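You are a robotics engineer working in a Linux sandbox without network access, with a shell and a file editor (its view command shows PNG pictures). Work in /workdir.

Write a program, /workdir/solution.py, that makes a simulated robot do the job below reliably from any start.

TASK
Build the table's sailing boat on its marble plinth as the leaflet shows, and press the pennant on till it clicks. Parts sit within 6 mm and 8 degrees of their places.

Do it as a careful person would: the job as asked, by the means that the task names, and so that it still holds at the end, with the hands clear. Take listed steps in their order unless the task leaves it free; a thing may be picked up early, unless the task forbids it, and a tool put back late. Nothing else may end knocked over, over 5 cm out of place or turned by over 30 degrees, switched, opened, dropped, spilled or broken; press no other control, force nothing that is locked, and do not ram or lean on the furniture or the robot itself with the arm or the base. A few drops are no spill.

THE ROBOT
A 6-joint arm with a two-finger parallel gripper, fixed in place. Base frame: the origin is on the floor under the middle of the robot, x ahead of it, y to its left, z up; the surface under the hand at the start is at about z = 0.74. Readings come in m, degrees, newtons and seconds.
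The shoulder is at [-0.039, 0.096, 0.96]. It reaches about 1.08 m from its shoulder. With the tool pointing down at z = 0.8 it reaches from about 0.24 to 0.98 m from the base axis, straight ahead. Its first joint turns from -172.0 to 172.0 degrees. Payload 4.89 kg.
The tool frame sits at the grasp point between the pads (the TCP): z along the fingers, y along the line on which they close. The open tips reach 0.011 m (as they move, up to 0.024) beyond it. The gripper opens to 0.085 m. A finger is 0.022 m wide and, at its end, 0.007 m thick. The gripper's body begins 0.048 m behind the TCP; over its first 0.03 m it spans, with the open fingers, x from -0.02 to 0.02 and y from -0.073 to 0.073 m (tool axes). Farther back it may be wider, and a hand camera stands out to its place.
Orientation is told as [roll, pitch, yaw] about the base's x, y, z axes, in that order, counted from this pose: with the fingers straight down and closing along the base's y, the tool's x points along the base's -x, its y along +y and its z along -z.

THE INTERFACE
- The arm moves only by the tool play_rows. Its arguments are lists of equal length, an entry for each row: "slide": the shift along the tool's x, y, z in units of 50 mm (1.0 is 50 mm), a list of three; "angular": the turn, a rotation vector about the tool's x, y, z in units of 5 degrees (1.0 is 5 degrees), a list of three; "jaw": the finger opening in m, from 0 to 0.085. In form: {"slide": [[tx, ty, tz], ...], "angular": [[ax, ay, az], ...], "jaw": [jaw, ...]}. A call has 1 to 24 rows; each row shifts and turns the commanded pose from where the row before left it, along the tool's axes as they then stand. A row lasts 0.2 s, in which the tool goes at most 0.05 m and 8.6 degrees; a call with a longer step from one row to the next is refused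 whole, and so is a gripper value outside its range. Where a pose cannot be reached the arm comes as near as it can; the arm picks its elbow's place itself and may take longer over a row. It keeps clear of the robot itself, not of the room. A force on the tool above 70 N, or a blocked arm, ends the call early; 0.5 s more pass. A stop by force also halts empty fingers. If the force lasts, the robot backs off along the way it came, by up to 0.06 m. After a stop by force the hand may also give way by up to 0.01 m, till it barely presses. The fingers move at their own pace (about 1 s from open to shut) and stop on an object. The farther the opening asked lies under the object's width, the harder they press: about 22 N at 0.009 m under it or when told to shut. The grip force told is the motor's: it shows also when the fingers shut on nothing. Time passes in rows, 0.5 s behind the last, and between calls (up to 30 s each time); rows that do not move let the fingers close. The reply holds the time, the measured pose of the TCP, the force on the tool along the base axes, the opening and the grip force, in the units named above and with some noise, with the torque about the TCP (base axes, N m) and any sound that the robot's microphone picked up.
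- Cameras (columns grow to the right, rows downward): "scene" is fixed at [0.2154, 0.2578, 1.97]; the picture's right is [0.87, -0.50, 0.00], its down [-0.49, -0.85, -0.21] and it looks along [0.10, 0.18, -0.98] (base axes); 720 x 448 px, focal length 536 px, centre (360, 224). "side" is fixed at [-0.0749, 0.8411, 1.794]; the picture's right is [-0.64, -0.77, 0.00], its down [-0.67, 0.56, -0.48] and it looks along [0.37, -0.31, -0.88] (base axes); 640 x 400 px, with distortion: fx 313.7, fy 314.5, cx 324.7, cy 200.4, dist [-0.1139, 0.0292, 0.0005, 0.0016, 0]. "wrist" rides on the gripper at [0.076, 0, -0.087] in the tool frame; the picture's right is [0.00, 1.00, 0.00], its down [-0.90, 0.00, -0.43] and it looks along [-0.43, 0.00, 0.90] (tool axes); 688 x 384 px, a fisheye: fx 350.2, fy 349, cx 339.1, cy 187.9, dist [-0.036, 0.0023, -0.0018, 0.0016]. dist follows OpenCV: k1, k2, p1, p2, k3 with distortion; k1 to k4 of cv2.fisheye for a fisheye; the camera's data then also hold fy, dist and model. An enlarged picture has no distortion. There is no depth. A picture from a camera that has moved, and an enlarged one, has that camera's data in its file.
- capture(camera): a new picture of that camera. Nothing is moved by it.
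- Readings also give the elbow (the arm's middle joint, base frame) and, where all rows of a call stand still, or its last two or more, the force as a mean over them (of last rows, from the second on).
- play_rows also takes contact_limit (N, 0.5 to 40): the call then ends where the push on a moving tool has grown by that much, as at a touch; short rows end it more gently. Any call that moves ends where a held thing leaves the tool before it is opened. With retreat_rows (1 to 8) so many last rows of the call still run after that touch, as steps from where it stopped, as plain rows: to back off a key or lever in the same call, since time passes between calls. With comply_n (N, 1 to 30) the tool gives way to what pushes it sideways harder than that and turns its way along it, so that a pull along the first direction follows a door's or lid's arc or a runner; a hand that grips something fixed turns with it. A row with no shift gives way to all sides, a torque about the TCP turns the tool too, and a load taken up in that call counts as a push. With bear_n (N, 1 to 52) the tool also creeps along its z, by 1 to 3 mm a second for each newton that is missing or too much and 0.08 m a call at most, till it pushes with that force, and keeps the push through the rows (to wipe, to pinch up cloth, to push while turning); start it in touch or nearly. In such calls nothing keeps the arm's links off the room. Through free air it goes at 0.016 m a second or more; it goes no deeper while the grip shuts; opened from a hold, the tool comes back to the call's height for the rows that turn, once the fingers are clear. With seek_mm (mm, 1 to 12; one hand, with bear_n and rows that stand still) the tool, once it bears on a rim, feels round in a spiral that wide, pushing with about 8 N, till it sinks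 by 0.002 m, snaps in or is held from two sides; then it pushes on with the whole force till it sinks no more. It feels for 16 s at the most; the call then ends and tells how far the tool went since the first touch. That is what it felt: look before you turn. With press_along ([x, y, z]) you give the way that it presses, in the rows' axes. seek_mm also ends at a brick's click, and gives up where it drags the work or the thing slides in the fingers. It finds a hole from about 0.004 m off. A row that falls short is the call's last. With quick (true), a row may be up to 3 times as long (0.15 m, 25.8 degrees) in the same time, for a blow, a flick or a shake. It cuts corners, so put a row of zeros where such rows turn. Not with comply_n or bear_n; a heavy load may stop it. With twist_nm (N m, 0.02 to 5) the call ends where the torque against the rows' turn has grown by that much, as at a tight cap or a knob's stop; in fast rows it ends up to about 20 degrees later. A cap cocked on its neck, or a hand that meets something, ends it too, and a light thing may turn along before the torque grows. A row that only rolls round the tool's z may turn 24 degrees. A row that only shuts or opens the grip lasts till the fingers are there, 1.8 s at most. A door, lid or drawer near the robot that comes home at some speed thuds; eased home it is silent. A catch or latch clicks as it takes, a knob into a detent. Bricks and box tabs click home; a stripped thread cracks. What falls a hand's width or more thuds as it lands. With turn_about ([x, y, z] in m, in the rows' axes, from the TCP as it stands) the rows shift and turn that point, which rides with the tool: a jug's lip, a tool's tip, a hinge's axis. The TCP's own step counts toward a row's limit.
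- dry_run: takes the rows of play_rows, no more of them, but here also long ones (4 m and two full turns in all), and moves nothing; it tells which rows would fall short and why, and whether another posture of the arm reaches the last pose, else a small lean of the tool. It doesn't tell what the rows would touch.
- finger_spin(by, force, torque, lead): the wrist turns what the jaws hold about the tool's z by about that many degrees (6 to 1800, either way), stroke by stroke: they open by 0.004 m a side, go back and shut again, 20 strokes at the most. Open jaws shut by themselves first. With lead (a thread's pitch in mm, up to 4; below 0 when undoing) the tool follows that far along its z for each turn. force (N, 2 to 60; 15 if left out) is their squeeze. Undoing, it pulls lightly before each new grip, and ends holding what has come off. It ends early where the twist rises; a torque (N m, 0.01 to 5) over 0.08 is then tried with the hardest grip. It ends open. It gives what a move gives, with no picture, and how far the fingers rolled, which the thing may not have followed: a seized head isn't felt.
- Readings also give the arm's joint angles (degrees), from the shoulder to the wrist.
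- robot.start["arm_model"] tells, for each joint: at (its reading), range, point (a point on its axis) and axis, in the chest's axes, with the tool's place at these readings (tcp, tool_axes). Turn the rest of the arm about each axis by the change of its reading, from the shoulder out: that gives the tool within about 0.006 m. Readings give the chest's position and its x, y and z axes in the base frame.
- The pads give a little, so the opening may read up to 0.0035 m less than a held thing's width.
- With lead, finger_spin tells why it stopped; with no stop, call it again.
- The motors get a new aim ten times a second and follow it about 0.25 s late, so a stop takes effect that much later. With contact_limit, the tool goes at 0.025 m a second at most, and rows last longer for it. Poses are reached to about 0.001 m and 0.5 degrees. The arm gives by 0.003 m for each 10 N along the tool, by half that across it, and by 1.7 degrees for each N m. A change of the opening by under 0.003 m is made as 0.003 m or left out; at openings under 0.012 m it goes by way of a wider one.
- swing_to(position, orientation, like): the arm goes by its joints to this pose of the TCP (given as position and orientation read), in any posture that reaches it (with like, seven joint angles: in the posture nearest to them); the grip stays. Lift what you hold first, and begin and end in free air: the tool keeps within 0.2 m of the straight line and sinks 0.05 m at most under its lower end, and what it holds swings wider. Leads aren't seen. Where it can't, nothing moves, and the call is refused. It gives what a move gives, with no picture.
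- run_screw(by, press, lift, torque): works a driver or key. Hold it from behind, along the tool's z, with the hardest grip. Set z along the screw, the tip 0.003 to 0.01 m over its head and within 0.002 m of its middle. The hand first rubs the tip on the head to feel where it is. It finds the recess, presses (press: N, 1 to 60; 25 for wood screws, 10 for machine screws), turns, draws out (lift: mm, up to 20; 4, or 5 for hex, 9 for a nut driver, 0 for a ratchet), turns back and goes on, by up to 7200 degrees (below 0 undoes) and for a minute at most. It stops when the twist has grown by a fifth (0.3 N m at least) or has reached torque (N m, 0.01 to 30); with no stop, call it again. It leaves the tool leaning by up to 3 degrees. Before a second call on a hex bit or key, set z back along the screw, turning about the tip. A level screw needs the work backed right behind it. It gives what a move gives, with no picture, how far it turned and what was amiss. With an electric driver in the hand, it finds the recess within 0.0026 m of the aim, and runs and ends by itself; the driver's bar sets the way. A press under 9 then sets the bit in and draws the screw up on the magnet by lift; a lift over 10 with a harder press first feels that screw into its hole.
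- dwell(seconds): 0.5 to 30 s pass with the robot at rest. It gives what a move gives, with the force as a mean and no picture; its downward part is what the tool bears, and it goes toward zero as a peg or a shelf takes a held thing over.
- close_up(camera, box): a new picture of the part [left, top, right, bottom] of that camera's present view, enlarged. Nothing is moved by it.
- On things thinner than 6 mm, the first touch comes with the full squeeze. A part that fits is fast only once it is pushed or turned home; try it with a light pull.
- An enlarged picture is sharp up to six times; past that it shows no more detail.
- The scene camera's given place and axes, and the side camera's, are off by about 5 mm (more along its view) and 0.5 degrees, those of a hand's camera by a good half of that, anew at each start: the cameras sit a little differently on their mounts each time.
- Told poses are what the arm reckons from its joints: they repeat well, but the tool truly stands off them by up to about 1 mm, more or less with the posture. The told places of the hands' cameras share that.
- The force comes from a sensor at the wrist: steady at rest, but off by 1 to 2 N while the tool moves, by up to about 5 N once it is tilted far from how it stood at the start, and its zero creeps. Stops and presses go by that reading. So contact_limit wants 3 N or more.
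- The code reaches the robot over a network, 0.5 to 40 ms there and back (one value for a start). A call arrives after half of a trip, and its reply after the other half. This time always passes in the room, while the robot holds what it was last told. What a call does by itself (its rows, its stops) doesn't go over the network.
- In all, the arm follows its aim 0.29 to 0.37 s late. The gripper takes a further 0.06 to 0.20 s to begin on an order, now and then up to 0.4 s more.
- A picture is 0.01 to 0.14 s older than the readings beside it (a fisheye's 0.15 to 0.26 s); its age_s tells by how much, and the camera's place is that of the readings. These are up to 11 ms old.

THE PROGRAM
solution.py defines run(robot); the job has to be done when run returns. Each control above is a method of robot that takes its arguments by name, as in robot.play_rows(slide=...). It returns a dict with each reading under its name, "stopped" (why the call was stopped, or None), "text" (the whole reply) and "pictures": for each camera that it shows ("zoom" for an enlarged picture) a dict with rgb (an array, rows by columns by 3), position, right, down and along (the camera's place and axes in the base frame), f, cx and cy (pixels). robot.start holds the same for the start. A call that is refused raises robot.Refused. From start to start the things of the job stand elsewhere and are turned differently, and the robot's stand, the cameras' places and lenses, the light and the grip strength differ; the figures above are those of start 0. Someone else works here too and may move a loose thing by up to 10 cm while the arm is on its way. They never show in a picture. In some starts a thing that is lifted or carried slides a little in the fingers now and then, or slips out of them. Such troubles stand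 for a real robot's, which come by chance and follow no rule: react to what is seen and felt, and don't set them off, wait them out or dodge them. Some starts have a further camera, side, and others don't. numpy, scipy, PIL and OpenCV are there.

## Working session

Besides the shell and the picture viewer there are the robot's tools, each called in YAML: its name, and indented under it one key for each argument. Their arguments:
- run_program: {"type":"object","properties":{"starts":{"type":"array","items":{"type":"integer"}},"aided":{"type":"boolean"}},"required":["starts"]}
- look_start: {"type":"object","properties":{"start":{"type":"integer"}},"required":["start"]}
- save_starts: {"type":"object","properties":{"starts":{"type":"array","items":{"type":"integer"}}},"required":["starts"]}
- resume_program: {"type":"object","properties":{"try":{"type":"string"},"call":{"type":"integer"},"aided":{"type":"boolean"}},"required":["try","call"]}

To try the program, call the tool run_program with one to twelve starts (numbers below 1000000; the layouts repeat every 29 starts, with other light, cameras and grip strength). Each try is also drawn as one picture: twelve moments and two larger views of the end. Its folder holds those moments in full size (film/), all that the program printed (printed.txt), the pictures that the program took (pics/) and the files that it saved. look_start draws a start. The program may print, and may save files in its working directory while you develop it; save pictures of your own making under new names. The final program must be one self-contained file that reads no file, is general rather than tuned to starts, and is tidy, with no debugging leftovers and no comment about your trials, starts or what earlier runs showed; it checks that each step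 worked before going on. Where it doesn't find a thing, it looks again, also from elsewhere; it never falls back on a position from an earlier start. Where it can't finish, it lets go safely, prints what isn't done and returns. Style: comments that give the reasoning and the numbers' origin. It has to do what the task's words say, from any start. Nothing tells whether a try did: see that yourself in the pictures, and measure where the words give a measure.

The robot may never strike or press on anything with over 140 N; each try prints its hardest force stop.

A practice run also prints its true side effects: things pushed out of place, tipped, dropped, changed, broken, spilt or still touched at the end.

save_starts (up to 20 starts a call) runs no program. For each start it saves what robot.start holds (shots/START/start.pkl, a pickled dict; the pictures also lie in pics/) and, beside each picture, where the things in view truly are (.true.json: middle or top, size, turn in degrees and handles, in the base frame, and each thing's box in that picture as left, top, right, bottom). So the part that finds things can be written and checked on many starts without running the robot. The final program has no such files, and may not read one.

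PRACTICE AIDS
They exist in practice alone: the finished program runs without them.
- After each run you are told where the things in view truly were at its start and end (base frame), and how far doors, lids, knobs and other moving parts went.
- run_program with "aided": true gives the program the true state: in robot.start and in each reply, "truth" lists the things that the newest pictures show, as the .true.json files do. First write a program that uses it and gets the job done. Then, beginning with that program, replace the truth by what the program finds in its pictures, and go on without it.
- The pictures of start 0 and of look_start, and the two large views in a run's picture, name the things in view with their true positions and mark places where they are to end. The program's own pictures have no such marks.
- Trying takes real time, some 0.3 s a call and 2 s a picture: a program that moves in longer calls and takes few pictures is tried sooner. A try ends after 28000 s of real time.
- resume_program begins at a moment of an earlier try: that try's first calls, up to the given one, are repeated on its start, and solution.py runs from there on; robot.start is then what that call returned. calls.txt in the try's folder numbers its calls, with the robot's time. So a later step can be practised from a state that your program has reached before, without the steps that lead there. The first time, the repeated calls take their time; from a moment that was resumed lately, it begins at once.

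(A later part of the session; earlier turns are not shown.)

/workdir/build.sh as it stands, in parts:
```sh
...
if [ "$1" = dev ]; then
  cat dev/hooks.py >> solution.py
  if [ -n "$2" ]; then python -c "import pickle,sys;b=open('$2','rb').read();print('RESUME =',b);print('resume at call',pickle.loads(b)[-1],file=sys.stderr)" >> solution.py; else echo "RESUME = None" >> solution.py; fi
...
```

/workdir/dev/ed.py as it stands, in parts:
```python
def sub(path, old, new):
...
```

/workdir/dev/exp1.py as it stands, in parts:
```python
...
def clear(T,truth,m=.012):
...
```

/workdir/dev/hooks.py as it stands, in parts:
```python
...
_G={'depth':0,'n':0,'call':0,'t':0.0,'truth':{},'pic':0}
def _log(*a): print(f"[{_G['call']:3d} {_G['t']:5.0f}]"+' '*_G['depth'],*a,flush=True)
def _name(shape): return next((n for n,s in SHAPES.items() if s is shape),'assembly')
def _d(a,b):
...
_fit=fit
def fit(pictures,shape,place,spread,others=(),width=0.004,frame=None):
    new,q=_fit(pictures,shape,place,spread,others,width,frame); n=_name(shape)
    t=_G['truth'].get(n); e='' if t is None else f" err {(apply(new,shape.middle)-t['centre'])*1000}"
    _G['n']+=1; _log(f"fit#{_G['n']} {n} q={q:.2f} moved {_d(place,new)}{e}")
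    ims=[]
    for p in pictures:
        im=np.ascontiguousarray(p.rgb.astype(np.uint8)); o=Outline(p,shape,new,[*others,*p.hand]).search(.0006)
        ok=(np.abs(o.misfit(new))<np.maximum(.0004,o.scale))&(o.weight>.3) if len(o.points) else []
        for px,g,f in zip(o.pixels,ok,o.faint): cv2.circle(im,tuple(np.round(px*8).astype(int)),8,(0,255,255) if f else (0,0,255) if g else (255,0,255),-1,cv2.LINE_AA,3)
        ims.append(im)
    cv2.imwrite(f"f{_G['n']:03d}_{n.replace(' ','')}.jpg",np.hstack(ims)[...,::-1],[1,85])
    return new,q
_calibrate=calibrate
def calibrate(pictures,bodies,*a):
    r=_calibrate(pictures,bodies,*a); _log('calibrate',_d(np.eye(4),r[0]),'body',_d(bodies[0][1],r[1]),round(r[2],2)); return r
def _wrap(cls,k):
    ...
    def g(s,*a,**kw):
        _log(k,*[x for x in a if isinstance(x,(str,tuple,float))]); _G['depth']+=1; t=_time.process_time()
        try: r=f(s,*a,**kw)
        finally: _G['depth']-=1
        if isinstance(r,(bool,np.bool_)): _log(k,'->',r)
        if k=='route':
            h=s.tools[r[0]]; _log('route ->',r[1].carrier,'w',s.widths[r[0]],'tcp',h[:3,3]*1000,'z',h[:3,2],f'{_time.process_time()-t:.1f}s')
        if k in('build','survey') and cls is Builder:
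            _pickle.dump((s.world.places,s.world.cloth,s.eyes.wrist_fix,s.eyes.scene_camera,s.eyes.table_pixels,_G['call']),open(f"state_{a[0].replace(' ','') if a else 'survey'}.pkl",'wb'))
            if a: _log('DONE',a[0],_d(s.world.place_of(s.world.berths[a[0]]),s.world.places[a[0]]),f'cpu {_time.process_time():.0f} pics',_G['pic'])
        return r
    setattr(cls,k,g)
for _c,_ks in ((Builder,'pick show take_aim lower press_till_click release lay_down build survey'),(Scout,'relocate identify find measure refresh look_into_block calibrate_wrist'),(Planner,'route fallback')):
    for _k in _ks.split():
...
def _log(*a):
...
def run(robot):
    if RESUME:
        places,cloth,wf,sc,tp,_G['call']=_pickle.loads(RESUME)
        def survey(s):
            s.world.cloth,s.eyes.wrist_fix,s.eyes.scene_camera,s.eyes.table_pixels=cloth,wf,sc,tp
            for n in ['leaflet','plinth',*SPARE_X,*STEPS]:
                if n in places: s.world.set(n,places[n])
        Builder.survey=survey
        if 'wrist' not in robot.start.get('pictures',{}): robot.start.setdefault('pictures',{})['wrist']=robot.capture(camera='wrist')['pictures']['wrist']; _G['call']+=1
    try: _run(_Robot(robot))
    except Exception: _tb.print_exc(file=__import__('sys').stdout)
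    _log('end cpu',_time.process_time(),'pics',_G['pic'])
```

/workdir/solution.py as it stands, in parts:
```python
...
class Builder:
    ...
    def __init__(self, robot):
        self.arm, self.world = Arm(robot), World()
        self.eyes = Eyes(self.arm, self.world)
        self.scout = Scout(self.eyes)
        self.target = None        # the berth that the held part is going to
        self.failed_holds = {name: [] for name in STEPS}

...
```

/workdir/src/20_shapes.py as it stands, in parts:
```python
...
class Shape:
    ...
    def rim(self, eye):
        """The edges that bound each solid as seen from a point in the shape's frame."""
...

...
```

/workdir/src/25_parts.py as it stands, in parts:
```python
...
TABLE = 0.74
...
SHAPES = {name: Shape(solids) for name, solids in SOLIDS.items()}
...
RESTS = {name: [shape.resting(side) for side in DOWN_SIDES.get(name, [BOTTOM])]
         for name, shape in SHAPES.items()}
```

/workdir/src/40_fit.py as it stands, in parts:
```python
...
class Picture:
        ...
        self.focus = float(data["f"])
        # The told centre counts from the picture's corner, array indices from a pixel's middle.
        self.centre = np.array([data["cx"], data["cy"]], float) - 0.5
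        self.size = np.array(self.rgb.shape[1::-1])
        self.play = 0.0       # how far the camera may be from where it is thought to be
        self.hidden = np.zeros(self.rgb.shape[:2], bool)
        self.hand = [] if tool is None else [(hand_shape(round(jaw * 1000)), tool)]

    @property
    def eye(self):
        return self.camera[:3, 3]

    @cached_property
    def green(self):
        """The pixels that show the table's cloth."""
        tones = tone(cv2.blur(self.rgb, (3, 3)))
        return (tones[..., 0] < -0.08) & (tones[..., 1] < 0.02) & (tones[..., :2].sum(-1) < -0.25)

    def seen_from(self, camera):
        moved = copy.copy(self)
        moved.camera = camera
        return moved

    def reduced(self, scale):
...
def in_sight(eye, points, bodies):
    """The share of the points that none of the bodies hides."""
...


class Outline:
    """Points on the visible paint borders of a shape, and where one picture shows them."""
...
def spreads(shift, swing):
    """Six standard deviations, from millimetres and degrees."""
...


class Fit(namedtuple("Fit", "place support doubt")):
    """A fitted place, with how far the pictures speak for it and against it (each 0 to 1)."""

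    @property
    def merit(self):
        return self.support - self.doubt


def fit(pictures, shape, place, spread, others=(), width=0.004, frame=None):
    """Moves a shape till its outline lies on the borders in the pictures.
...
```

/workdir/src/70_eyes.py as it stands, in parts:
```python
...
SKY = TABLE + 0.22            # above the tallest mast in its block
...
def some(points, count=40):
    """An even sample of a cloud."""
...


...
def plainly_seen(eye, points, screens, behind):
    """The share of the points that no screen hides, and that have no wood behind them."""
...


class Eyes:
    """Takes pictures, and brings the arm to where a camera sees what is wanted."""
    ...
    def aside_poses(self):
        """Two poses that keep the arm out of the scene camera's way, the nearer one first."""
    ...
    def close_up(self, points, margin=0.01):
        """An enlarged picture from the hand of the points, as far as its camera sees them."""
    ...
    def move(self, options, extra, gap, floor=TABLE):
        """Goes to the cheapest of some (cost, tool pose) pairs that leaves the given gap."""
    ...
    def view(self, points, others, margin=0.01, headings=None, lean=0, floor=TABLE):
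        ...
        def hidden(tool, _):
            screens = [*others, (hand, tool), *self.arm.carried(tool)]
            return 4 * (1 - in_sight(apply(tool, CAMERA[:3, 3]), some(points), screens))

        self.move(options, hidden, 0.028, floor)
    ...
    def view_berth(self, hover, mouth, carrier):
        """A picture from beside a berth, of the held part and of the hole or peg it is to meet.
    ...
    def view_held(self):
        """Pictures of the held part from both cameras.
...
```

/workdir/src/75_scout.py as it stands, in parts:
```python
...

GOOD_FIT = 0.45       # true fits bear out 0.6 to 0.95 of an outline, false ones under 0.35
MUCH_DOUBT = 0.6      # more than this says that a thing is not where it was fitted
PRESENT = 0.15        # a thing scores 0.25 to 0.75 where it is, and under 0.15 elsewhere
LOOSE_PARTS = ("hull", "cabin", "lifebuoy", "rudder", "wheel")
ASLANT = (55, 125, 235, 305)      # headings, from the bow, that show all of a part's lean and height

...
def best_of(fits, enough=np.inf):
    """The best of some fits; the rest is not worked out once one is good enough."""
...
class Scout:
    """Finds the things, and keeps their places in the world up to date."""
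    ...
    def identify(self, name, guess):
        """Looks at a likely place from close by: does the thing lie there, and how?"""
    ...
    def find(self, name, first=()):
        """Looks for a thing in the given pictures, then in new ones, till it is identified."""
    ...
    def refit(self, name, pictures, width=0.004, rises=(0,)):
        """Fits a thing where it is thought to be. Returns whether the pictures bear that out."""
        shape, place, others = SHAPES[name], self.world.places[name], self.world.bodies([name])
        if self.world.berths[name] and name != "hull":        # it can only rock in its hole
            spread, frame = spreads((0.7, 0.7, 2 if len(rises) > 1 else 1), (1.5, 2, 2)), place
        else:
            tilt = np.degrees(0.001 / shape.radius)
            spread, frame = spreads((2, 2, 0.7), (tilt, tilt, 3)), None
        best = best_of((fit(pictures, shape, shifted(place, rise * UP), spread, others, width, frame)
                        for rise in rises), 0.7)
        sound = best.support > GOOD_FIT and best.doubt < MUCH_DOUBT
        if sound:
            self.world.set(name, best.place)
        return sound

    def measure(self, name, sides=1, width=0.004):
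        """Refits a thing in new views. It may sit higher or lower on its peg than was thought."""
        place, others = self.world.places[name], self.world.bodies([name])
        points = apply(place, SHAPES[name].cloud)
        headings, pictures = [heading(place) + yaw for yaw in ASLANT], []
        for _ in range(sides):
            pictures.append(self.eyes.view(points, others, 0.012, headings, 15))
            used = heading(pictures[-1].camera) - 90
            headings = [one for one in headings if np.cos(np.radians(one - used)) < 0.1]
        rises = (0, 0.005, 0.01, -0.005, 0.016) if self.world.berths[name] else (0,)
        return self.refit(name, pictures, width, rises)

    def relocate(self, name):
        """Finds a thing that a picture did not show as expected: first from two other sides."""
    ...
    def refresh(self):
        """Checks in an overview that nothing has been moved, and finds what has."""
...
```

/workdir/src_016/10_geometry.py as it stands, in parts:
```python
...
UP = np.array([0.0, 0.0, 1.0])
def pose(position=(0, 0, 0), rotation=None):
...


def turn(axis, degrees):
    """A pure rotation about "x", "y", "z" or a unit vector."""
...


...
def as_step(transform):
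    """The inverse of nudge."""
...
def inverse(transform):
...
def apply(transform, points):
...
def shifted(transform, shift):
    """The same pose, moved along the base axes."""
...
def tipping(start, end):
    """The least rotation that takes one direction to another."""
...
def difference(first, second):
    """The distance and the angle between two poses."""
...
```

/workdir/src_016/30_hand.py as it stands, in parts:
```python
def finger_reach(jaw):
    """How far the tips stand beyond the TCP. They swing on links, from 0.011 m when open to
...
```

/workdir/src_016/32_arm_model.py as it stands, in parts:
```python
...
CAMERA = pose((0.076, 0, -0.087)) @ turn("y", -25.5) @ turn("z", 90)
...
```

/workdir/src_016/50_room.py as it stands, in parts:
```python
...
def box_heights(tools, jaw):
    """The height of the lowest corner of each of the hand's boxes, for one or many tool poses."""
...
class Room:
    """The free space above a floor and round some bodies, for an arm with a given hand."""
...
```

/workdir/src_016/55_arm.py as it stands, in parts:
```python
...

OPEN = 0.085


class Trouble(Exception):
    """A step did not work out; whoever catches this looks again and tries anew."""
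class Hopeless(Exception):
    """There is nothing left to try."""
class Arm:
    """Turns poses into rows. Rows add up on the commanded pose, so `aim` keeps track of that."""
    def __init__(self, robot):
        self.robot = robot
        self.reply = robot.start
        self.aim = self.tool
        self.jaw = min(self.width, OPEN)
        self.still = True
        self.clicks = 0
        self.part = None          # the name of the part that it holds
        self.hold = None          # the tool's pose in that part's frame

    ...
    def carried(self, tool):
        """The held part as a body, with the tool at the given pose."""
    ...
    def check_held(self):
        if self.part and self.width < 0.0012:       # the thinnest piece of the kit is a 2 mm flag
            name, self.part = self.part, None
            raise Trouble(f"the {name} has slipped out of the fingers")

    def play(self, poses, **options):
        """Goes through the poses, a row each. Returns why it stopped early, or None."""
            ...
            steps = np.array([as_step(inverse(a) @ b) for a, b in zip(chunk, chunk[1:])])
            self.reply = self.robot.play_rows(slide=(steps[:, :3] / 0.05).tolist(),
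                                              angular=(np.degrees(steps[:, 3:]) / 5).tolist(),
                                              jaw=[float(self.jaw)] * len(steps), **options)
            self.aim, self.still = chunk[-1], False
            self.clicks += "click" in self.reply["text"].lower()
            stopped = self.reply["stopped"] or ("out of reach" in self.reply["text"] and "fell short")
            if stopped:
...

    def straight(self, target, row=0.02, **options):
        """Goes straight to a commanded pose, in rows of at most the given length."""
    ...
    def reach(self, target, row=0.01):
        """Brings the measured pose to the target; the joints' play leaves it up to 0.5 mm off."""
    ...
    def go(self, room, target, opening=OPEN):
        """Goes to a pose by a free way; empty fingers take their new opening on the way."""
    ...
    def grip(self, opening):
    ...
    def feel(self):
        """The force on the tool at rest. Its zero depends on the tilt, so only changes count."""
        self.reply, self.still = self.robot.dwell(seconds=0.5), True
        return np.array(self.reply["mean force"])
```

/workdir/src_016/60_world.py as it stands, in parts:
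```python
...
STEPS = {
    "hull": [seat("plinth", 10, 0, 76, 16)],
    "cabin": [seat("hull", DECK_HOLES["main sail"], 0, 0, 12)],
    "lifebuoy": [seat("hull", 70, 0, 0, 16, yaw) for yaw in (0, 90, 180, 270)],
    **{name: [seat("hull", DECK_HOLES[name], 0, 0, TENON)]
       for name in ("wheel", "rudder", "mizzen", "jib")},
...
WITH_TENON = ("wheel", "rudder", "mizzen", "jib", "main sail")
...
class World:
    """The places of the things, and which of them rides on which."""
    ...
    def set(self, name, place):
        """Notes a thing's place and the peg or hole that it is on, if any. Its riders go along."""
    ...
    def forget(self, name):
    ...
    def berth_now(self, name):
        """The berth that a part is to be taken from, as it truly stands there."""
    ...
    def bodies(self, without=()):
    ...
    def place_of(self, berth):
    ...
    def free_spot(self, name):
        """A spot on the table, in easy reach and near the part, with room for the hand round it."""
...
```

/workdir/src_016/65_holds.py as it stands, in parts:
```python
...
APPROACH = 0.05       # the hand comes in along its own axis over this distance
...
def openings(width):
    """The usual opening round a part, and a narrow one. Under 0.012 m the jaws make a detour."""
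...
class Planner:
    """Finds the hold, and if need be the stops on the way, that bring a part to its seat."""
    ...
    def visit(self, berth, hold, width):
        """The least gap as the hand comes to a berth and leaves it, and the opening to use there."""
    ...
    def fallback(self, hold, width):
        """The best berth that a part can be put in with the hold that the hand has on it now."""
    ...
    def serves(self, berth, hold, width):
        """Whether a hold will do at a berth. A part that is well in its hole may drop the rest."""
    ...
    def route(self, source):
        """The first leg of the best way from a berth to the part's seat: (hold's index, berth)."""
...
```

```bash
cd /workdir/dev; cat > ../src/80_builder.py <<'E'
# --------------------------------------------------------------------------- building

BACK = pose((0, 0, -APPROACH))
PADS = pose((0, 0, 0.012))        # about where the pads bear on a part, in the tool frame
HOVER = 0.01                      # how far a part stays over its peg or hole till it is lowered
# Where to try, in mm, if a part lands on the rim. A chamfer takes up about 1.2 mm.
NUDGES = [[(0, 0, 0), *[radius * turn("z", yaw)[:3, 0] for yaw in range(first, 360, step)]]
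          for radius, first, step in ((1.3, 0, 90), (1.5, 45, 90), (2.6, 0, 45))]


class Builder:
    """Takes the parts and puts them in their places, looking before and after each move."""

    def __init__(self, robot):
        self.arm, self.world = Arm(robot), World()
        self.eyes = Eyes(self.arm, self.world)
        self.scout = Scout(self.eyes)
        self.target = None        # the berth that the held part is going to
        self.failed_holds = {name: [] for name in STEPS}

    def carry_to(self, tool):
        self.arm.go(Room(self.world.bodies()), tool)

    def pick(self, name):
        """Takes a part in a hold that suits its next berth, and lifts it clear."""
        arm, world = self.arm, self.world
        planner, source = Planner(world, name, self.failed_holds[name]), world.berth_now(name)
        index, self.target = planner.route(source)
        hold, width = planner.tools[index], planner.widths[index]
        opening = planner.visit(source, hold, width)[1]
        self.failed_holds[name].append(hold)
        arm.go(Room(world.bodies()), source.offset @ hold @ BACK, opening)

        # Someone may have moved the part while the arm was on its way.
        picture = self.eyes.close_up(apply(source.offset, SHAPES[name].cloud))
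        if self.scout.refit(name, [picture]).doubt > MUCH_DOUBT:
            self.scout.relocate(name)
            raise Trouble(f"the {name} was not as it had been seen")
        source = world.berth_now(name)
        if not Planner(world, name).serves(source, hold, width):
            raise Trouble(f"the {name} needs another hold")

        mishap = self.grasp(source.offset @ hold, width) or self.lift(name, source.entry + 0.02)
        if mishap:
            self.let_go(opening)
            self.scout.relocate(name)
            raise Trouble(f"{mishap} at the {name}")
        self.failed_holds[name].pop()
        arm.part, arm.hold = name, hold
        world.forget(name)

    def grasp(self, tool, width):
        """Brings the fingers round a part, ready to stop at a touch. Returns any mishap."""
        arm = self.arm
        arm.straight(tool @ BACK)
        stopped = (arm.straight(tool @ pose((0, 0, -0.012)), 0.005, contact_limit=5)
                   or arm.straight(tool, 0.002, contact_limit=5))
        if not stopped:
            arm.reach(tool)
        elif difference(arm.tool, tool)[0] < 0.003:       # the tips have brushed the table
            arm.slide(0.001 * UP)
        else:
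            return "the fingers met something"
        self.unladen = arm.feel()
        arm.grip(0)
        return "the grip failed" if abs(arm.width - width) > 0.0045 else None     # pads give 3.5 mm

    def lift(self, name, height):
        """Lifts what is gripped, and weighs it on the way. Returns any mishap."""
        # The hull weighs 2.4 N and the other parts under 0.6 N. A tenon that jams would take its
        # block along, which takes 2.5 N to tip.
        arm = self.arm
        down, most = arm.aim, 4.5 if name == "hull" else 2.1
        for rise in (0.008, height):
            stopped = arm.straight(shifted(down, rise * UP), 0.004)
            if arm.width < EMPTY:
                return "the fingers slipped off"
            if stopped or (self.unladen - arm.feel())[2] > most:
                arm.straight(down, 0.002, contact_limit=8)
                return "something stuck"
        return None

    def let_go(self, opening):
        """Opens the fingers and draws them back along the way that they came."""
        self.arm.grip(opening)
        self.arm.part = None
        self.arm.straight(self.arm.aim @ BACK, 0.008)

    def fit_in_hand(self, pictures, spread, width, slide=np.eye(4)):
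        """Fits the held part, starting from its hold with a slide between the pads."""
        pads = self.arm.tool @ PADS
        return fit(pictures, SHAPES[self.arm.part], pads @ slide @ inverse(pads) @ self.arm.held_place,
                   spread, self.world.bodies(), width, pads)

    def hover_pose(self):
        seated = self.world.place_of(self.target) @ self.arm.hold
        return shifted(seated, (self.target.entry + HOVER) * UP)

    def take_aim(self, most_doubt):
        """Looks at the part and its berth in one picture, so that the arm's errors cancel.

        Returns whether both are about as they were thought to be.
        """
        arm, world, carrier = self.arm, self.world, self.target.carrier
        mouth = apply(world.place_of(self.target), SHAPES[arm.part].cloud)
        if carrier:
            points = apply(world.places[carrier], SHAPES[carrier].cloud)
            mouth = points[cKDTree(mouth).query(points)[0] < 0.008]
        picture = self.eyes.view_berth(self.hover_pose(), mouth, carrier)

        # As the pads close, a part may turn a little between them, and a round one may roll.
        held = self.fit_in_hand([picture], spreads((1, 0.5, 1), (3, 1.5, 5)), 0.004)
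        pads = arm.tool @ PADS
        x, _, z, _, swing, _ = as_step(inverse(pads) @ held.place @ inverse(arm.held_place) @ pads)
        if held.doubt > most_doubt or np.hypot(x, z) > 0.0018 or abs(np.degrees(swing)) > 2.5:
            return False
        arm.hold = inverse(held.place) @ arm.tool
        if not carrier:
            return True

        place, rocks = world.places[carrier], carrier in WITH_TENON
        seen = fit([picture], SHAPES[carrier], place,
                   spreads(0.7, 0.7 if rocks else (0.05, 0.05, 0.2)),
                   [*world.bodies([carrier]), *arm.carried(arm.tool)], 0.003, place if rocks else None)
        if seen.doubt > most_doubt + 0.25:
            self.scout.relocate(carrier)
            return False
        world.set(carrier, seen.place)
        return True

    def study(self):
        """Finds how the part has slid in the fingers, and a berth that suits the new hold."""
        arm = self.arm
        pictures = self.eyes.view_held()
        slides = [pose((x, 0, z)) @ turn("y", swing) for swing in (0, -8, 8, -18, 18, -32, 32, -55, 55)
                  for x, z in ((0, 0), (0, 0.008), (-0.008, 0.003), (0.008, 0.003))]
        best = best_of((self.fit_in_hand(pictures, spreads((4, 0.5, 4), (3, 6, 6)), 0.008, slide)
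                        for slide in slides), 0.5)
        if not best.sound:
            return False
        arm.hold = inverse(best.place) @ arm.tool
        planner = Planner(self.world, arm.part)
        if not planner.serves(self.target, arm.hold, arm.width):
            self.target = planner.fallback(arm.hold, arm.width)
        return self.target is not None

    def lower(self, nudges):
        """Lowers the part by feel. Returns whether it is down; if not, it is drawn out again."""
        arm, berth = self.arm, self.target
        place = self.world.place_of(berth)
        axis, seated = place[:3, 2] if berth.entry else UP, place @ arm.hold
        floor = Planner(self.world, arm.part).floor(berth)
        lowest = max(-0.004, floor + 0.0007 - box_heights(seated, arm.width).min())

        def height():
            return (arm.tool - seated)[:3, 3] @ axis

        self.carry_to(self.hover_pose())
        for aside in nudges:
            arm.reach(shifted(seated, place[:3, :3] @ aside / 1000 + (berth.entry + 0.003) * axis), 0.004)
            # A stop comes 0.25 s late, so 1 mm rows add some 3 N to the limit. The second,
            # firmer push lets a chamfer bend the arm the rest of the way aside.
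            for limit in (4, 7):
                arm.slide((lowest - height()) * axis, 0.001, contact_limit=limit)
                arm.check_held()
                if height() < max(lowest, 0) + 0.002 or not berth.entry:
                    return True
            if height() < min(0.007, berth.entry / 3):
                return True
            wedged = height() < berth.entry - 0.004       # in the hole, but askew
            arm.slide((berth.entry + 0.003 - height()) * axis, 0.002)
            if wedged:
                break
        arm.slide(HOVER * axis)
        return False

    def put(self):
        """Brings the held part to its berth, or to another if it has slid too far in the fingers."""
        self.arm.check_held()
        patterns = list(NUDGES)
        for attempt in range(7):
            if not patterns or (attempt > 0 and not self.study()):
                break
            if self.take_aim(0.35 + 0.1 * attempt) and self.lower(patterns.pop(0)):
                return self.release()
        return self.lay_down()

    def release(self):
        """Lets go of a part at its berth, and looks how it has come to stand."""
        arm, name = self.arm, self.arm.part
        opening = Planner(self.world, name).visit(self.target, arm.hold, arm.width)[1]
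        self.let_go(opening or openings(arm.width)[1])
        self.world.set(name, self.world.place_of(self.target))
        self.scout.confirm(name)

    def lay_down(self):
        """Lays a part whose hold is unknown or useless on a free spot, by feel."""
        arm, name = self.arm, self.arm.part
        spot = self.world.free_spot(name)
        level = tipping(arm.aim[:3, 2], -UP) @ pose(rotation=arm.aim[:3, :3])
        hangs = 0.024 - min(0.0, apply(level, arm.load)[:, 2].min())
        self.carry_to(shifted(level, spot + (hangs + SHAPES[name].radius / 2) * UP))
        arm.straight(shifted(level, spot + (finger_reach(arm.width) + 0.002) * UP), 0.002,
                     contact_limit=3.5)
        self.let_go(OPEN)
        if not self.scout.identify(name, pose(spot) @ RESTS[name][0]):
            self.world.forget(name)

    def build(self, name):
        """Does one step of the leaflet, looking again and trying anew when something goes wrong."""
        for _ in range(14):
            try:
                if not self.arm.part:
                    if name not in self.world.places:
                        self.scout.find(name)
                    if self.world.seated(name):
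                        return
                    self.scout.refresh()
                    self.pick(name)
                self.put()
            except Trouble as trouble:
                print(f"Trying again, as {trouble}.")
        raise Hopeless(f"the {name} would not go in its place")

    def press_pennant(self):
        """Pushes the pennant with the shut fingertips. Returns whether it has clicked."""
        arm = self.arm
        top = self.world.places["pennant"] @ pose((0, 0, SHAPES["pennant"].high[2]))
        above = top @ turn("x", 180) @ pose((0, 0, -0.02 - finger_reach(0)))
        self.eyes.move([(0, above @ turn("z", yaw)) for yaw in range(0, 360, 30)], lambda *_: 0, 0.003)
        arm.grip(0)
        start, free = arm.aim, arm.feel()
        arm.straight(start @ pose((0, 0, 0.028)), 0.001, contact_limit=4)
        # Each step adds about 4 N, and push fits go home under 30 N at most.
        for _ in range(16):
            if arm.clicked or (arm.feel() - free)[2] > 34:
                break
            arm.straight(arm.aim @ pose((0, 0, 0.0015)), 0.001)
        arm.straight(start, 0.003)
        return arm.clicked

    def survey(self):
        for aside in 2 * self.eyes.aside_poses():
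            try:
                return self.scout.survey(aside)
            except Trouble as trouble:
                print(f"Looking again, as {trouble}.")
        raise Hopeless("the kit cannot be made out")

    def work(self):
        self.survey()
        for name in STEPS:
            self.arm.clicked = False
            self.build(name)
        for _ in range(3):
            if self.arm.clicked or self.press_pennant():
                break
            self.scout.confirm("pennant")
            self.build("pennant")
        else:
            raise Hopeless("the pennant does not click")
        for name in STEPS:        # a later step may have disturbed an earlier one
            self.scout.confirm(name)
            self.build(name)

    def retire(self):
        """Lays down whatever is still held, and takes the hand away from the boat."""
        try:
            if self.arm.part:
                self.lay_down()
            floor = TABLE if len(self.world.places) > len(STEPS) else SKY
            self.arm.go(Room(self.world.bodies(), floor), self.eyes.aside_poses()[0])
        except (Trouble, self.arm.robot.Refused) as reason:
            print(f"The arm stays where it is, as {reason}.")


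def run(robot):
    builder = Builder(robot)
    try:
        builder.work()
        print("The boat is built, and its pennant has clicked.")
    except (Hopeless, Trouble, robot.Refused) as reason:
        missing = [name for name in STEPS if not builder.world.seated(name)]
        print(f"Not done, as {reason}. Not in place: {', '.join(missing) or 'nothing'}.")
    builder.retire()
E
python - <<'E'
from ed import sub
sub('40_fit.py','''    @property
    def merit(self):
        return self.support - self.doubt
''','''    @property
    def merit(self):
        return self.support - self.doubt

    @property
    def sound(self):
        return self.support > GOOD_FIT and self.doubt < MUCH_DOUBT
''')
sub('40_fit.py','''class Fit(namedtuple''','''GOOD_FIT = 0.45       # true fits bear out 0.6 to 0.95 of an outline, false ones under 0.35
MUCH_DOUBT = 0.6      # more than this says that a thing is not where it was fitted


class Fit(namedtuple''')
sub('75_scout.py','''GOOD_FIT = 0.45       # true fits bear out 0.6 to 0.95 of an outline, false ones under 0.35
MUCH_DOUBT = 0.6      # more than this says that a thing is not where it was fitted
''','')
sub('75_scout.py','''        """Fits a thing where it is thought to be. Returns whether the pictures bear that out."""''','''        """Fits a thing where it is thought to be, and notes its place if the fit is sound."""''')
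sub('75_scout.py','''        sound = best.support > GOOD_FIT and best.doubt < MUCH_DOUBT
        if sound:
            self.world.set(name, best.place)
        return sound
''','''        if best.sound:
            self.world.set(name, best.place)
        return best
''')
sub('75_scout.py','''        return self.refit(name, pictures, width, rises)
''','''        return self.refit(name, pictures, width, rises).sound

    def confirm(self, name):
        """Makes sure how a part stands. All else is aimed from the hull, so it gets two views."""
        if not self.measure(name, 2 if name == "hull" else 1):
            self.relocate(name)
''')
sub('70_eyes.py','''            screens = [*others, (hand, tool), *self.arm.carried(tool)]
            return 4 * (1 - in_sight(apply(tool, CAMERA[:3, 3]), some(points), screens))
''','''            eye, screens = apply(tool, CAMERA[:3, 3]), [*others, (hand, tool), *self.arm.carried(tool)]
            return (5 - 4 * in_sight(eye, some(points), screens)
                    - plainly_seen(eye, some(points), [], others))
''')
sub('55_arm.py','OPEN = 0.085\n','OPEN = 0.085\nEMPTY = 0.0012        # a smaller opening holds nothing: the thinnest piece of the kit has 2 mm\n')
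sub('55_arm.py','''self.width < 0.0012:       # the thinnest piece of the kit is a 2 mm flag''','self.width < EMPTY:')
sub('55_arm.py','self.clicks = 0','self.clicked = False')
sub('55_arm.py','''            self.reply = self.robot.play_rows(slide=(steps[:, :3] / 0.05).tolist(),
                                              angular=(np.degrees(steps[:, 3:]) / 5).tolist(),
                                              jaw=[float(self.jaw)] * len(steps), **options)
            self.aim, self.still = chunk[-1], False
            self.clicks += "click" in self.reply["text"].lower()
''','''            self.note(self.robot.play_rows(slide=(steps[:, :3] / 0.05).tolist(),
                                           angular=(np.degrees(steps[:, 3:]) / 5).tolist(),
                                           jaw=[float(self.jaw)] * len(steps), **options))
            self.aim, self.still = chunk[-1], False
''')
sub('55_arm.py','''    def play(self, poses''','''    def note(self, reply):
        self.reply = reply
        self.clicked |= "snap" in reply["text"] or "click" in reply["text"]

    def play(self, poses''')
sub('55_arm.py','''        self.reply, self.still = self.robot.dwell(seconds=0.5), True
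''','''        self.note(self.robot.dwell(seconds=0.5))
        self.still = True
''')
sub('80_builder.py','''        self.failed_holds = {name''','''        self.unladen = None       # the force on the tool just before a grip
        self.failed_holds = {name''')

sub('dev/hooks.py' if False else '/workdir/dev/hooks.py','''    new,q=_fit(pictures,shape,place,spread,others,width,frame); n=_name(shape)''','''    R=_fit(pictures,shape,place,spread,others,width,frame); new,q=R[:2]; n=_name(shape)''')
H='/workdir/dev/hooks.py'
sub(H,'q={q:.2f} moved','q={q:.2f} d={R.doubt:.2f} moved')
sub(H,'o=Outline(p,shape,new,[*others,*p.hand])','o=Outline(p,shape,new,others)')
sub(H,'''        ims.append(im)''','''        ims.append(cv2.resize(im,(im.shape[1]*688//im.shape[0],688)))''')
sub(H,'    return new,q\n','    return R\n')
sub(H,"_d(bodies[0][1],r[1]),round(r[2],2))","_d(bodies[0][1],r[1].place),np.round(r[1][1:],2))")
sub(H,"s.eyes.scene_camera,s.eyes.table_pixels,_G['call'])","s.eyes.scene.camera,s.eyes.table_pixels,_G['call'])")
sub(H,"""open(f"state_{a[0].replace(' ','') if a else 'survey'}.pkl",'wb'))""","""open(f"state_{a[0].replace(' ','') if a else 'survey'}{'_2' if a and a[0] in _G.setdefault('built',[]) else ''}.pkl",'wb'))
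            if a: _G['built'].append(a[0])""")
sub(H,"s.eyes.wrist_fix,s.eyes.scene_camera,s.eyes.table_pixels=cloth","s.eyes.wrist_fix,s.eyes.scene.camera,s.eyes.table_pixels=cloth")
sub(H,"'pick show take_aim lower press_till_click release lay_down build survey'","'pick grasp study take_aim lower press_pennant release lay_down build survey'")
sub(H,"""        if 'wrist' not in robot.start.get('pictures',{}): robot.start.setdefault('pictures',{})['wrist']=robot.capture(camera='wrist')['pictures']['wrist']; _G['call']+=1""",
"""        for c in ('wrist','scene'):
            if c not in robot.start.get('pictures',{}): robot.start.setdefault('pictures',{})[c]=robot.capture(camera=c)['pictures'][c]; _G['call']+=1""")
sub(H,"        if isinstance(r,(bool,np.bool_)): _log(k,'->',r)","        if isinstance(r,(bool,np.bool_,str)): _log(k,'->',r)")
E
cd ..; ./build.sh dev
```

```text
(no output)
```

run_program:
  starts: [1,0]
  aided: true

```text
start 1: the program ran to its end; ended at 395 s after 212 calls; force stops 0; side effects: none; picture: runs/017_start1/film.png
truly, at the start (base frame, m): boat hull middle [0.595, 0.483, 0.771], turned -43.0 degrees; blue cabin middle [0.818, 0.195, 0.75], turned -177.0 degrees; red lifebuoy middle [0.307, 0.844, 0.745], turned 47.0 degrees; steering wheel middle [0.354, 0.399, 0.748], turned 8.0 degrees; boat rudder middle [0.636, 0.54, 0.746], turned -39.0 degrees; blue mizzen sail middle [0.359, 0.635, 0.816], turned -32.0 degrees; orange jib sail middle [0.666, 0.212, 0.83], turned -53.0 degrees; white main sail middle [0.379, 0.706, 0.846], turned -32.0 degrees; red pennant middle [0.63, 0.143, 0.781], turned -53.0 degrees; marble plinth middle [0.499, 0.428, 0.763], turned -45.0 degrees; sail block middle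 [0.353, 0.681, 0.755], turned -32.0 degrees
truly, at the end (base frame, m): boat hull middle [0.505, 0.421, 0.801], turned -45.0 degrees; blue cabin middle [0.5, 0.426, 0.826], turned -45.0 degrees; red lifebuoy middle [0.553, 0.372, 0.822], turned 39.0 degrees; steering wheel middle [0.328, 0.419, 0.75], turned -19.0 degrees; boat rudder middle [0.636, 0.54, 0.746], turned -39.0 degrees; blue mizzen sail middle [0.359, 0.635, 0.816], turned -32.0 degrees; orange jib sail middle [0.666, 0.212, 0.83], turned -53.0 degrees; white main sail middle [0.379, 0.706, 0.846], turned -32.0 degrees; red pennant middle [0.63, 0.143, 0.781], turned -53.0 degrees
ce asse 0.62/0.9, asse 0.76/1.0, asse 0.76/1.0, rudd 0.62/1.0, whee 0.00/0.0
[201   347]  pick wheel
[201   347]   route
Trying again, as no hold brings the wheel to its place.
[201   347]  refresh
[202   347]  presence asse 0.62/0.9, asse 0.76/1.0, asse 0.76/1.0, rudd 0.62/1.0, whee 0.00/0.0
[202   347]  pick wheel
[202   347]   route
Trying again, as no hold brings the wheel to its place.
[202   347]  refresh
[203   347]  presence asse 0.62/0.9, asse 0.76/1.0, asse 0.76/1.0, rudd 0.62/1.0, whee 0.00/0.0
[203   347]  pick wheel
[203   347]   route
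Trying again, as no hold brings the wheel to its place.
[203   347]  refresh
[204   347]  presence asse 0.62/0.9, asse 0.76/1.0, asse 0.76/1.0, rudd 0.62/1.0, whee 0.00/0.0
[204   347]  pick wheel
[204   347]   route
Trying again, as no hold brings the wheel to its place.
[204   347]  refresh
[205   347]  presence asse 0.62/0.9, asse 0.76/1.0, asse 0.76/1.0, rudd 0.62/1.0, whee 0.00/0.0
[205   347]  pick wheel
[205   347]   route
Trying again, as no hold brings the wheel to its place.
[205   347]  refresh
[206   347]  presence asse 0.62/0.9, asse 0.76/1.0, asse 0.76/1.0, rudd 0.62/1.0, whee 0.00/0.0
[206   347]  pick wheel
[206   347]   route
Trying again, as no hold brings the wheel to its place.
[206   347]  refresh
[207   347]  presence asse 0.62/0.9, asse 0.76/1.0, asse 0.76/1.0, rudd 0.62/1.0, whee 0.00/0.0
[207   347]  pick wheel
[207   347]   route
Trying again, as no hold brings the wheel to its place.
[207   347]  refresh
[208   347]  presence asse 0.62/0.9, asse 0.76/1.0, asse 0.76/1.0, rudd 0.62/1.0, whee 0.00/0.0
[208   347]  pick wheel
[208   347]   route
Trying again, as no hold brings the wheel to its place.
[208   347]  refresh
[209   347]  presence asse 0.62/0.9, asse 0.76/1.0, asse 0.76/1.0, rudd 0.61/1.0, whee 0.00/0.0
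[209   347]  pick wheel
[209   347]   route
Trying again, as no hold brings the wheel to its place.
[209   347]  refresh
[210   347]  presence asse 0.62/0.9, asse 0.76/1.0, asse 0.76/1.0, rudd 0.62/1.0, whee 0.00/0.0
[210   347]  pick wheel
[210   347]   route
Trying again, as no hold brings the wheel to its place.
[210   347]  refresh
[211   347]  presence asse 0.62/0.9, asse 0.76/1.0, asse 0.76/1.0, rudd 0.61/1.0, whee 0.00/0.0
[211   347]  pick wheel
[211   347]   route
Trying again, as no hold brings the wheel to its place.
Not done, as the wheel would not go in its place. Not in place: wheel, rudder, mizzen, jib, main sail, pennant.
[212   395] end cpu 91.586171938 pics 52

start 0: the program ran to its end; ended at 170 s after 85 calls; force stops 0; side effects: none; picture: runs/017_start0/film.png
truly, at the start (base frame, m): boat hull middle [0.327, 0.724, 0.771], turned 126.0 degrees; blue cabin middle [0.787, 0.045, 0.75], turned -19.0 degrees; red lifebuoy middle [0.023, 0.821, 0.745], turned -62.0 degrees; steering wheel middle [0.055, 0.67, 0.748], turned 14.0 degrees; boat rudder middle [0.67, 0.378, 0.746], turned -53.0 degrees; blue mizzen sail middle [0.242, 0.52, 0.816], turned -34.0 degrees; orange jib sail middle [0.656, 0.205, 0.83], turned -33.0 degrees; white main sail middle [0.265, 0.589, 0.846], turned -34.0 degrees; red pennant middle [0.647, 0.128, 0.781], turned -33.0 degrees; sail block middle [0.238, 0.565, 0.755], turned -34.0 degrees; marble plinth middle [0.428, 0.428, 0.763], turned -45.0 degrees
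truly, at the end (base frame, m): boat hull middle [0.565, 0.594, 0.769], turned -51.0 degrees; blue cabin middle [0.787, 0.045, 0.75], turned -19.0 degrees; red lifebuoy middle [0.023, 0.821, 0.745], turned -62.0 degrees; steering wheel middle [0.055, 0.67, 0.748], turned 14.0 degrees; boat rudder middle [0.67, 0.378, 0.746], turned -53.0 degrees; blue mizzen sail middle [0.242, 0.52, 0.816], turned -34.0 degrees; orange jib sail middle [0.656, 0.205, 0.83], turned -33.0 degrees; white main sail middle [0.265, 0.589, 0.846], turned -34.0 degrees; red pennant middle [0.647, 0.128, 0.781], turned -33.0 degrees
fresh
[ 76   157]  presence plin 0.62/1.0, asse 0.71/1.0, asse 0.69/0.2, cabi 0.71/0.6, life 0.41/1.0, rudd 0.54/1.0, whee 0.42/1.0, hull 0.63/0.9
[ 76   157]  pick hull
[ 76   157]   route
Trying again, as no hold brings the hull to its place.
[ 76   157]  refresh
[ 77   157]  presence plin 0.63/1.0, asse 0.70/1.0, asse 0.69/0.2, cabi 0.71/0.6, life 0.41/1.0, rudd 0.54/1.0, whee 0.42/1.0, hull 0.63/0.9
[ 77   157]  pick hull
[ 77   157]   route
Trying again, as no hold brings the hull to its place.
[ 77   157]  refresh
[ 78   157]  presence plin 0.63/1.0, asse 0.70/1.0, asse 0.69/0.2, cabi 0.71/0.6, life 0.41/1.0, rudd 0.54/1.0, whee 0.42/1.0, hull 0.63/0.9
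[ 78   157]  pick hull
[ 78   157]   route
Trying again, as no hold brings the hull to its place.
[ 78   157]  refresh
[ 79   157]  presence plin 0.63/1.0, asse 0.70/1.0, asse 0.69/0.2, cabi 0.71/0.6, life 0.42/1.0, rudd 0.54/1.0, whee 0.42/1.0, hull 0.63/0.9
[ 79   157]  pick hull
[ 79   157]   route
Trying again, as no hold brings the hull to its place.
[ 79   157]  refresh
[ 80   157]  presence plin 0.62/1.0, asse 0.71/1.0, asse 0.70/0.2, cabi 0.71/0.6, life 0.41/1.0, rudd 0.54/1.0, whee 0.42/1.0, hull 0.63/0.9
[ 80   157]  pick hull
[ 80   157]   route
Trying again, as no hold brings the hull to its place.
[ 80   157]  refresh
[ 81   157]  presence plin 0.62/1.0, asse 0.70/1.0, asse 0.69/0.2, cabi 0.71/0.6, life 0.41/1.0, rudd 0.54/1.0, whee 0.42/1.0, hull 0.63/0.9
[ 81   157]  pick hull
[ 81   157]   route
Trying again, as no hold brings the hull to its place.
[ 81   157]  refresh
[ 82   157]  presence plin 0.62/1.0, asse 0.70/1.0, asse 0.70/0.2, cabi 0.71/0.6, life 0.41/1.0, rudd 0.54/1.0, whee 0.42/1.0, hull 0.63/0.9
[ 82   157]  pick hull
[ 82   157]   route
Trying again, as no hold brings the hull to its place.
[ 82   157]  refresh
[ 83   157]  presence plin 0.62/1.0, asse 0.70/1.0, asse 0.69/0.2, cabi 0.71/0.6, life 0.41/1.0, rudd 0.54/1.0, whee 0.42/1.0, hull 0.63/0.9
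[ 83   157]  pick hull
[ 83   157]   route
Trying again, as no hold brings the hull to its place.
[ 83   157]  refresh
[ 84   157]  presence plin 0.63/1.0, asse 0.70/1.0, asse 0.69/0.2, cabi 0.71/0.6, life 0.41/1.0, rudd 0.54/1.0, whee 0.42/1.0, hull 0.63/0.9
[ 84   157]  pick hull
[ 84   157]   route
Trying again, as no hold brings the hull to its place.
Not done, as the hull would not go in its place. Not in place: hull, cabin, lifebuoy, wheel, rudder, mizzen, jib, main sail, pennant.
[ 85   170] end cpu 43.970891053 pics 30
```

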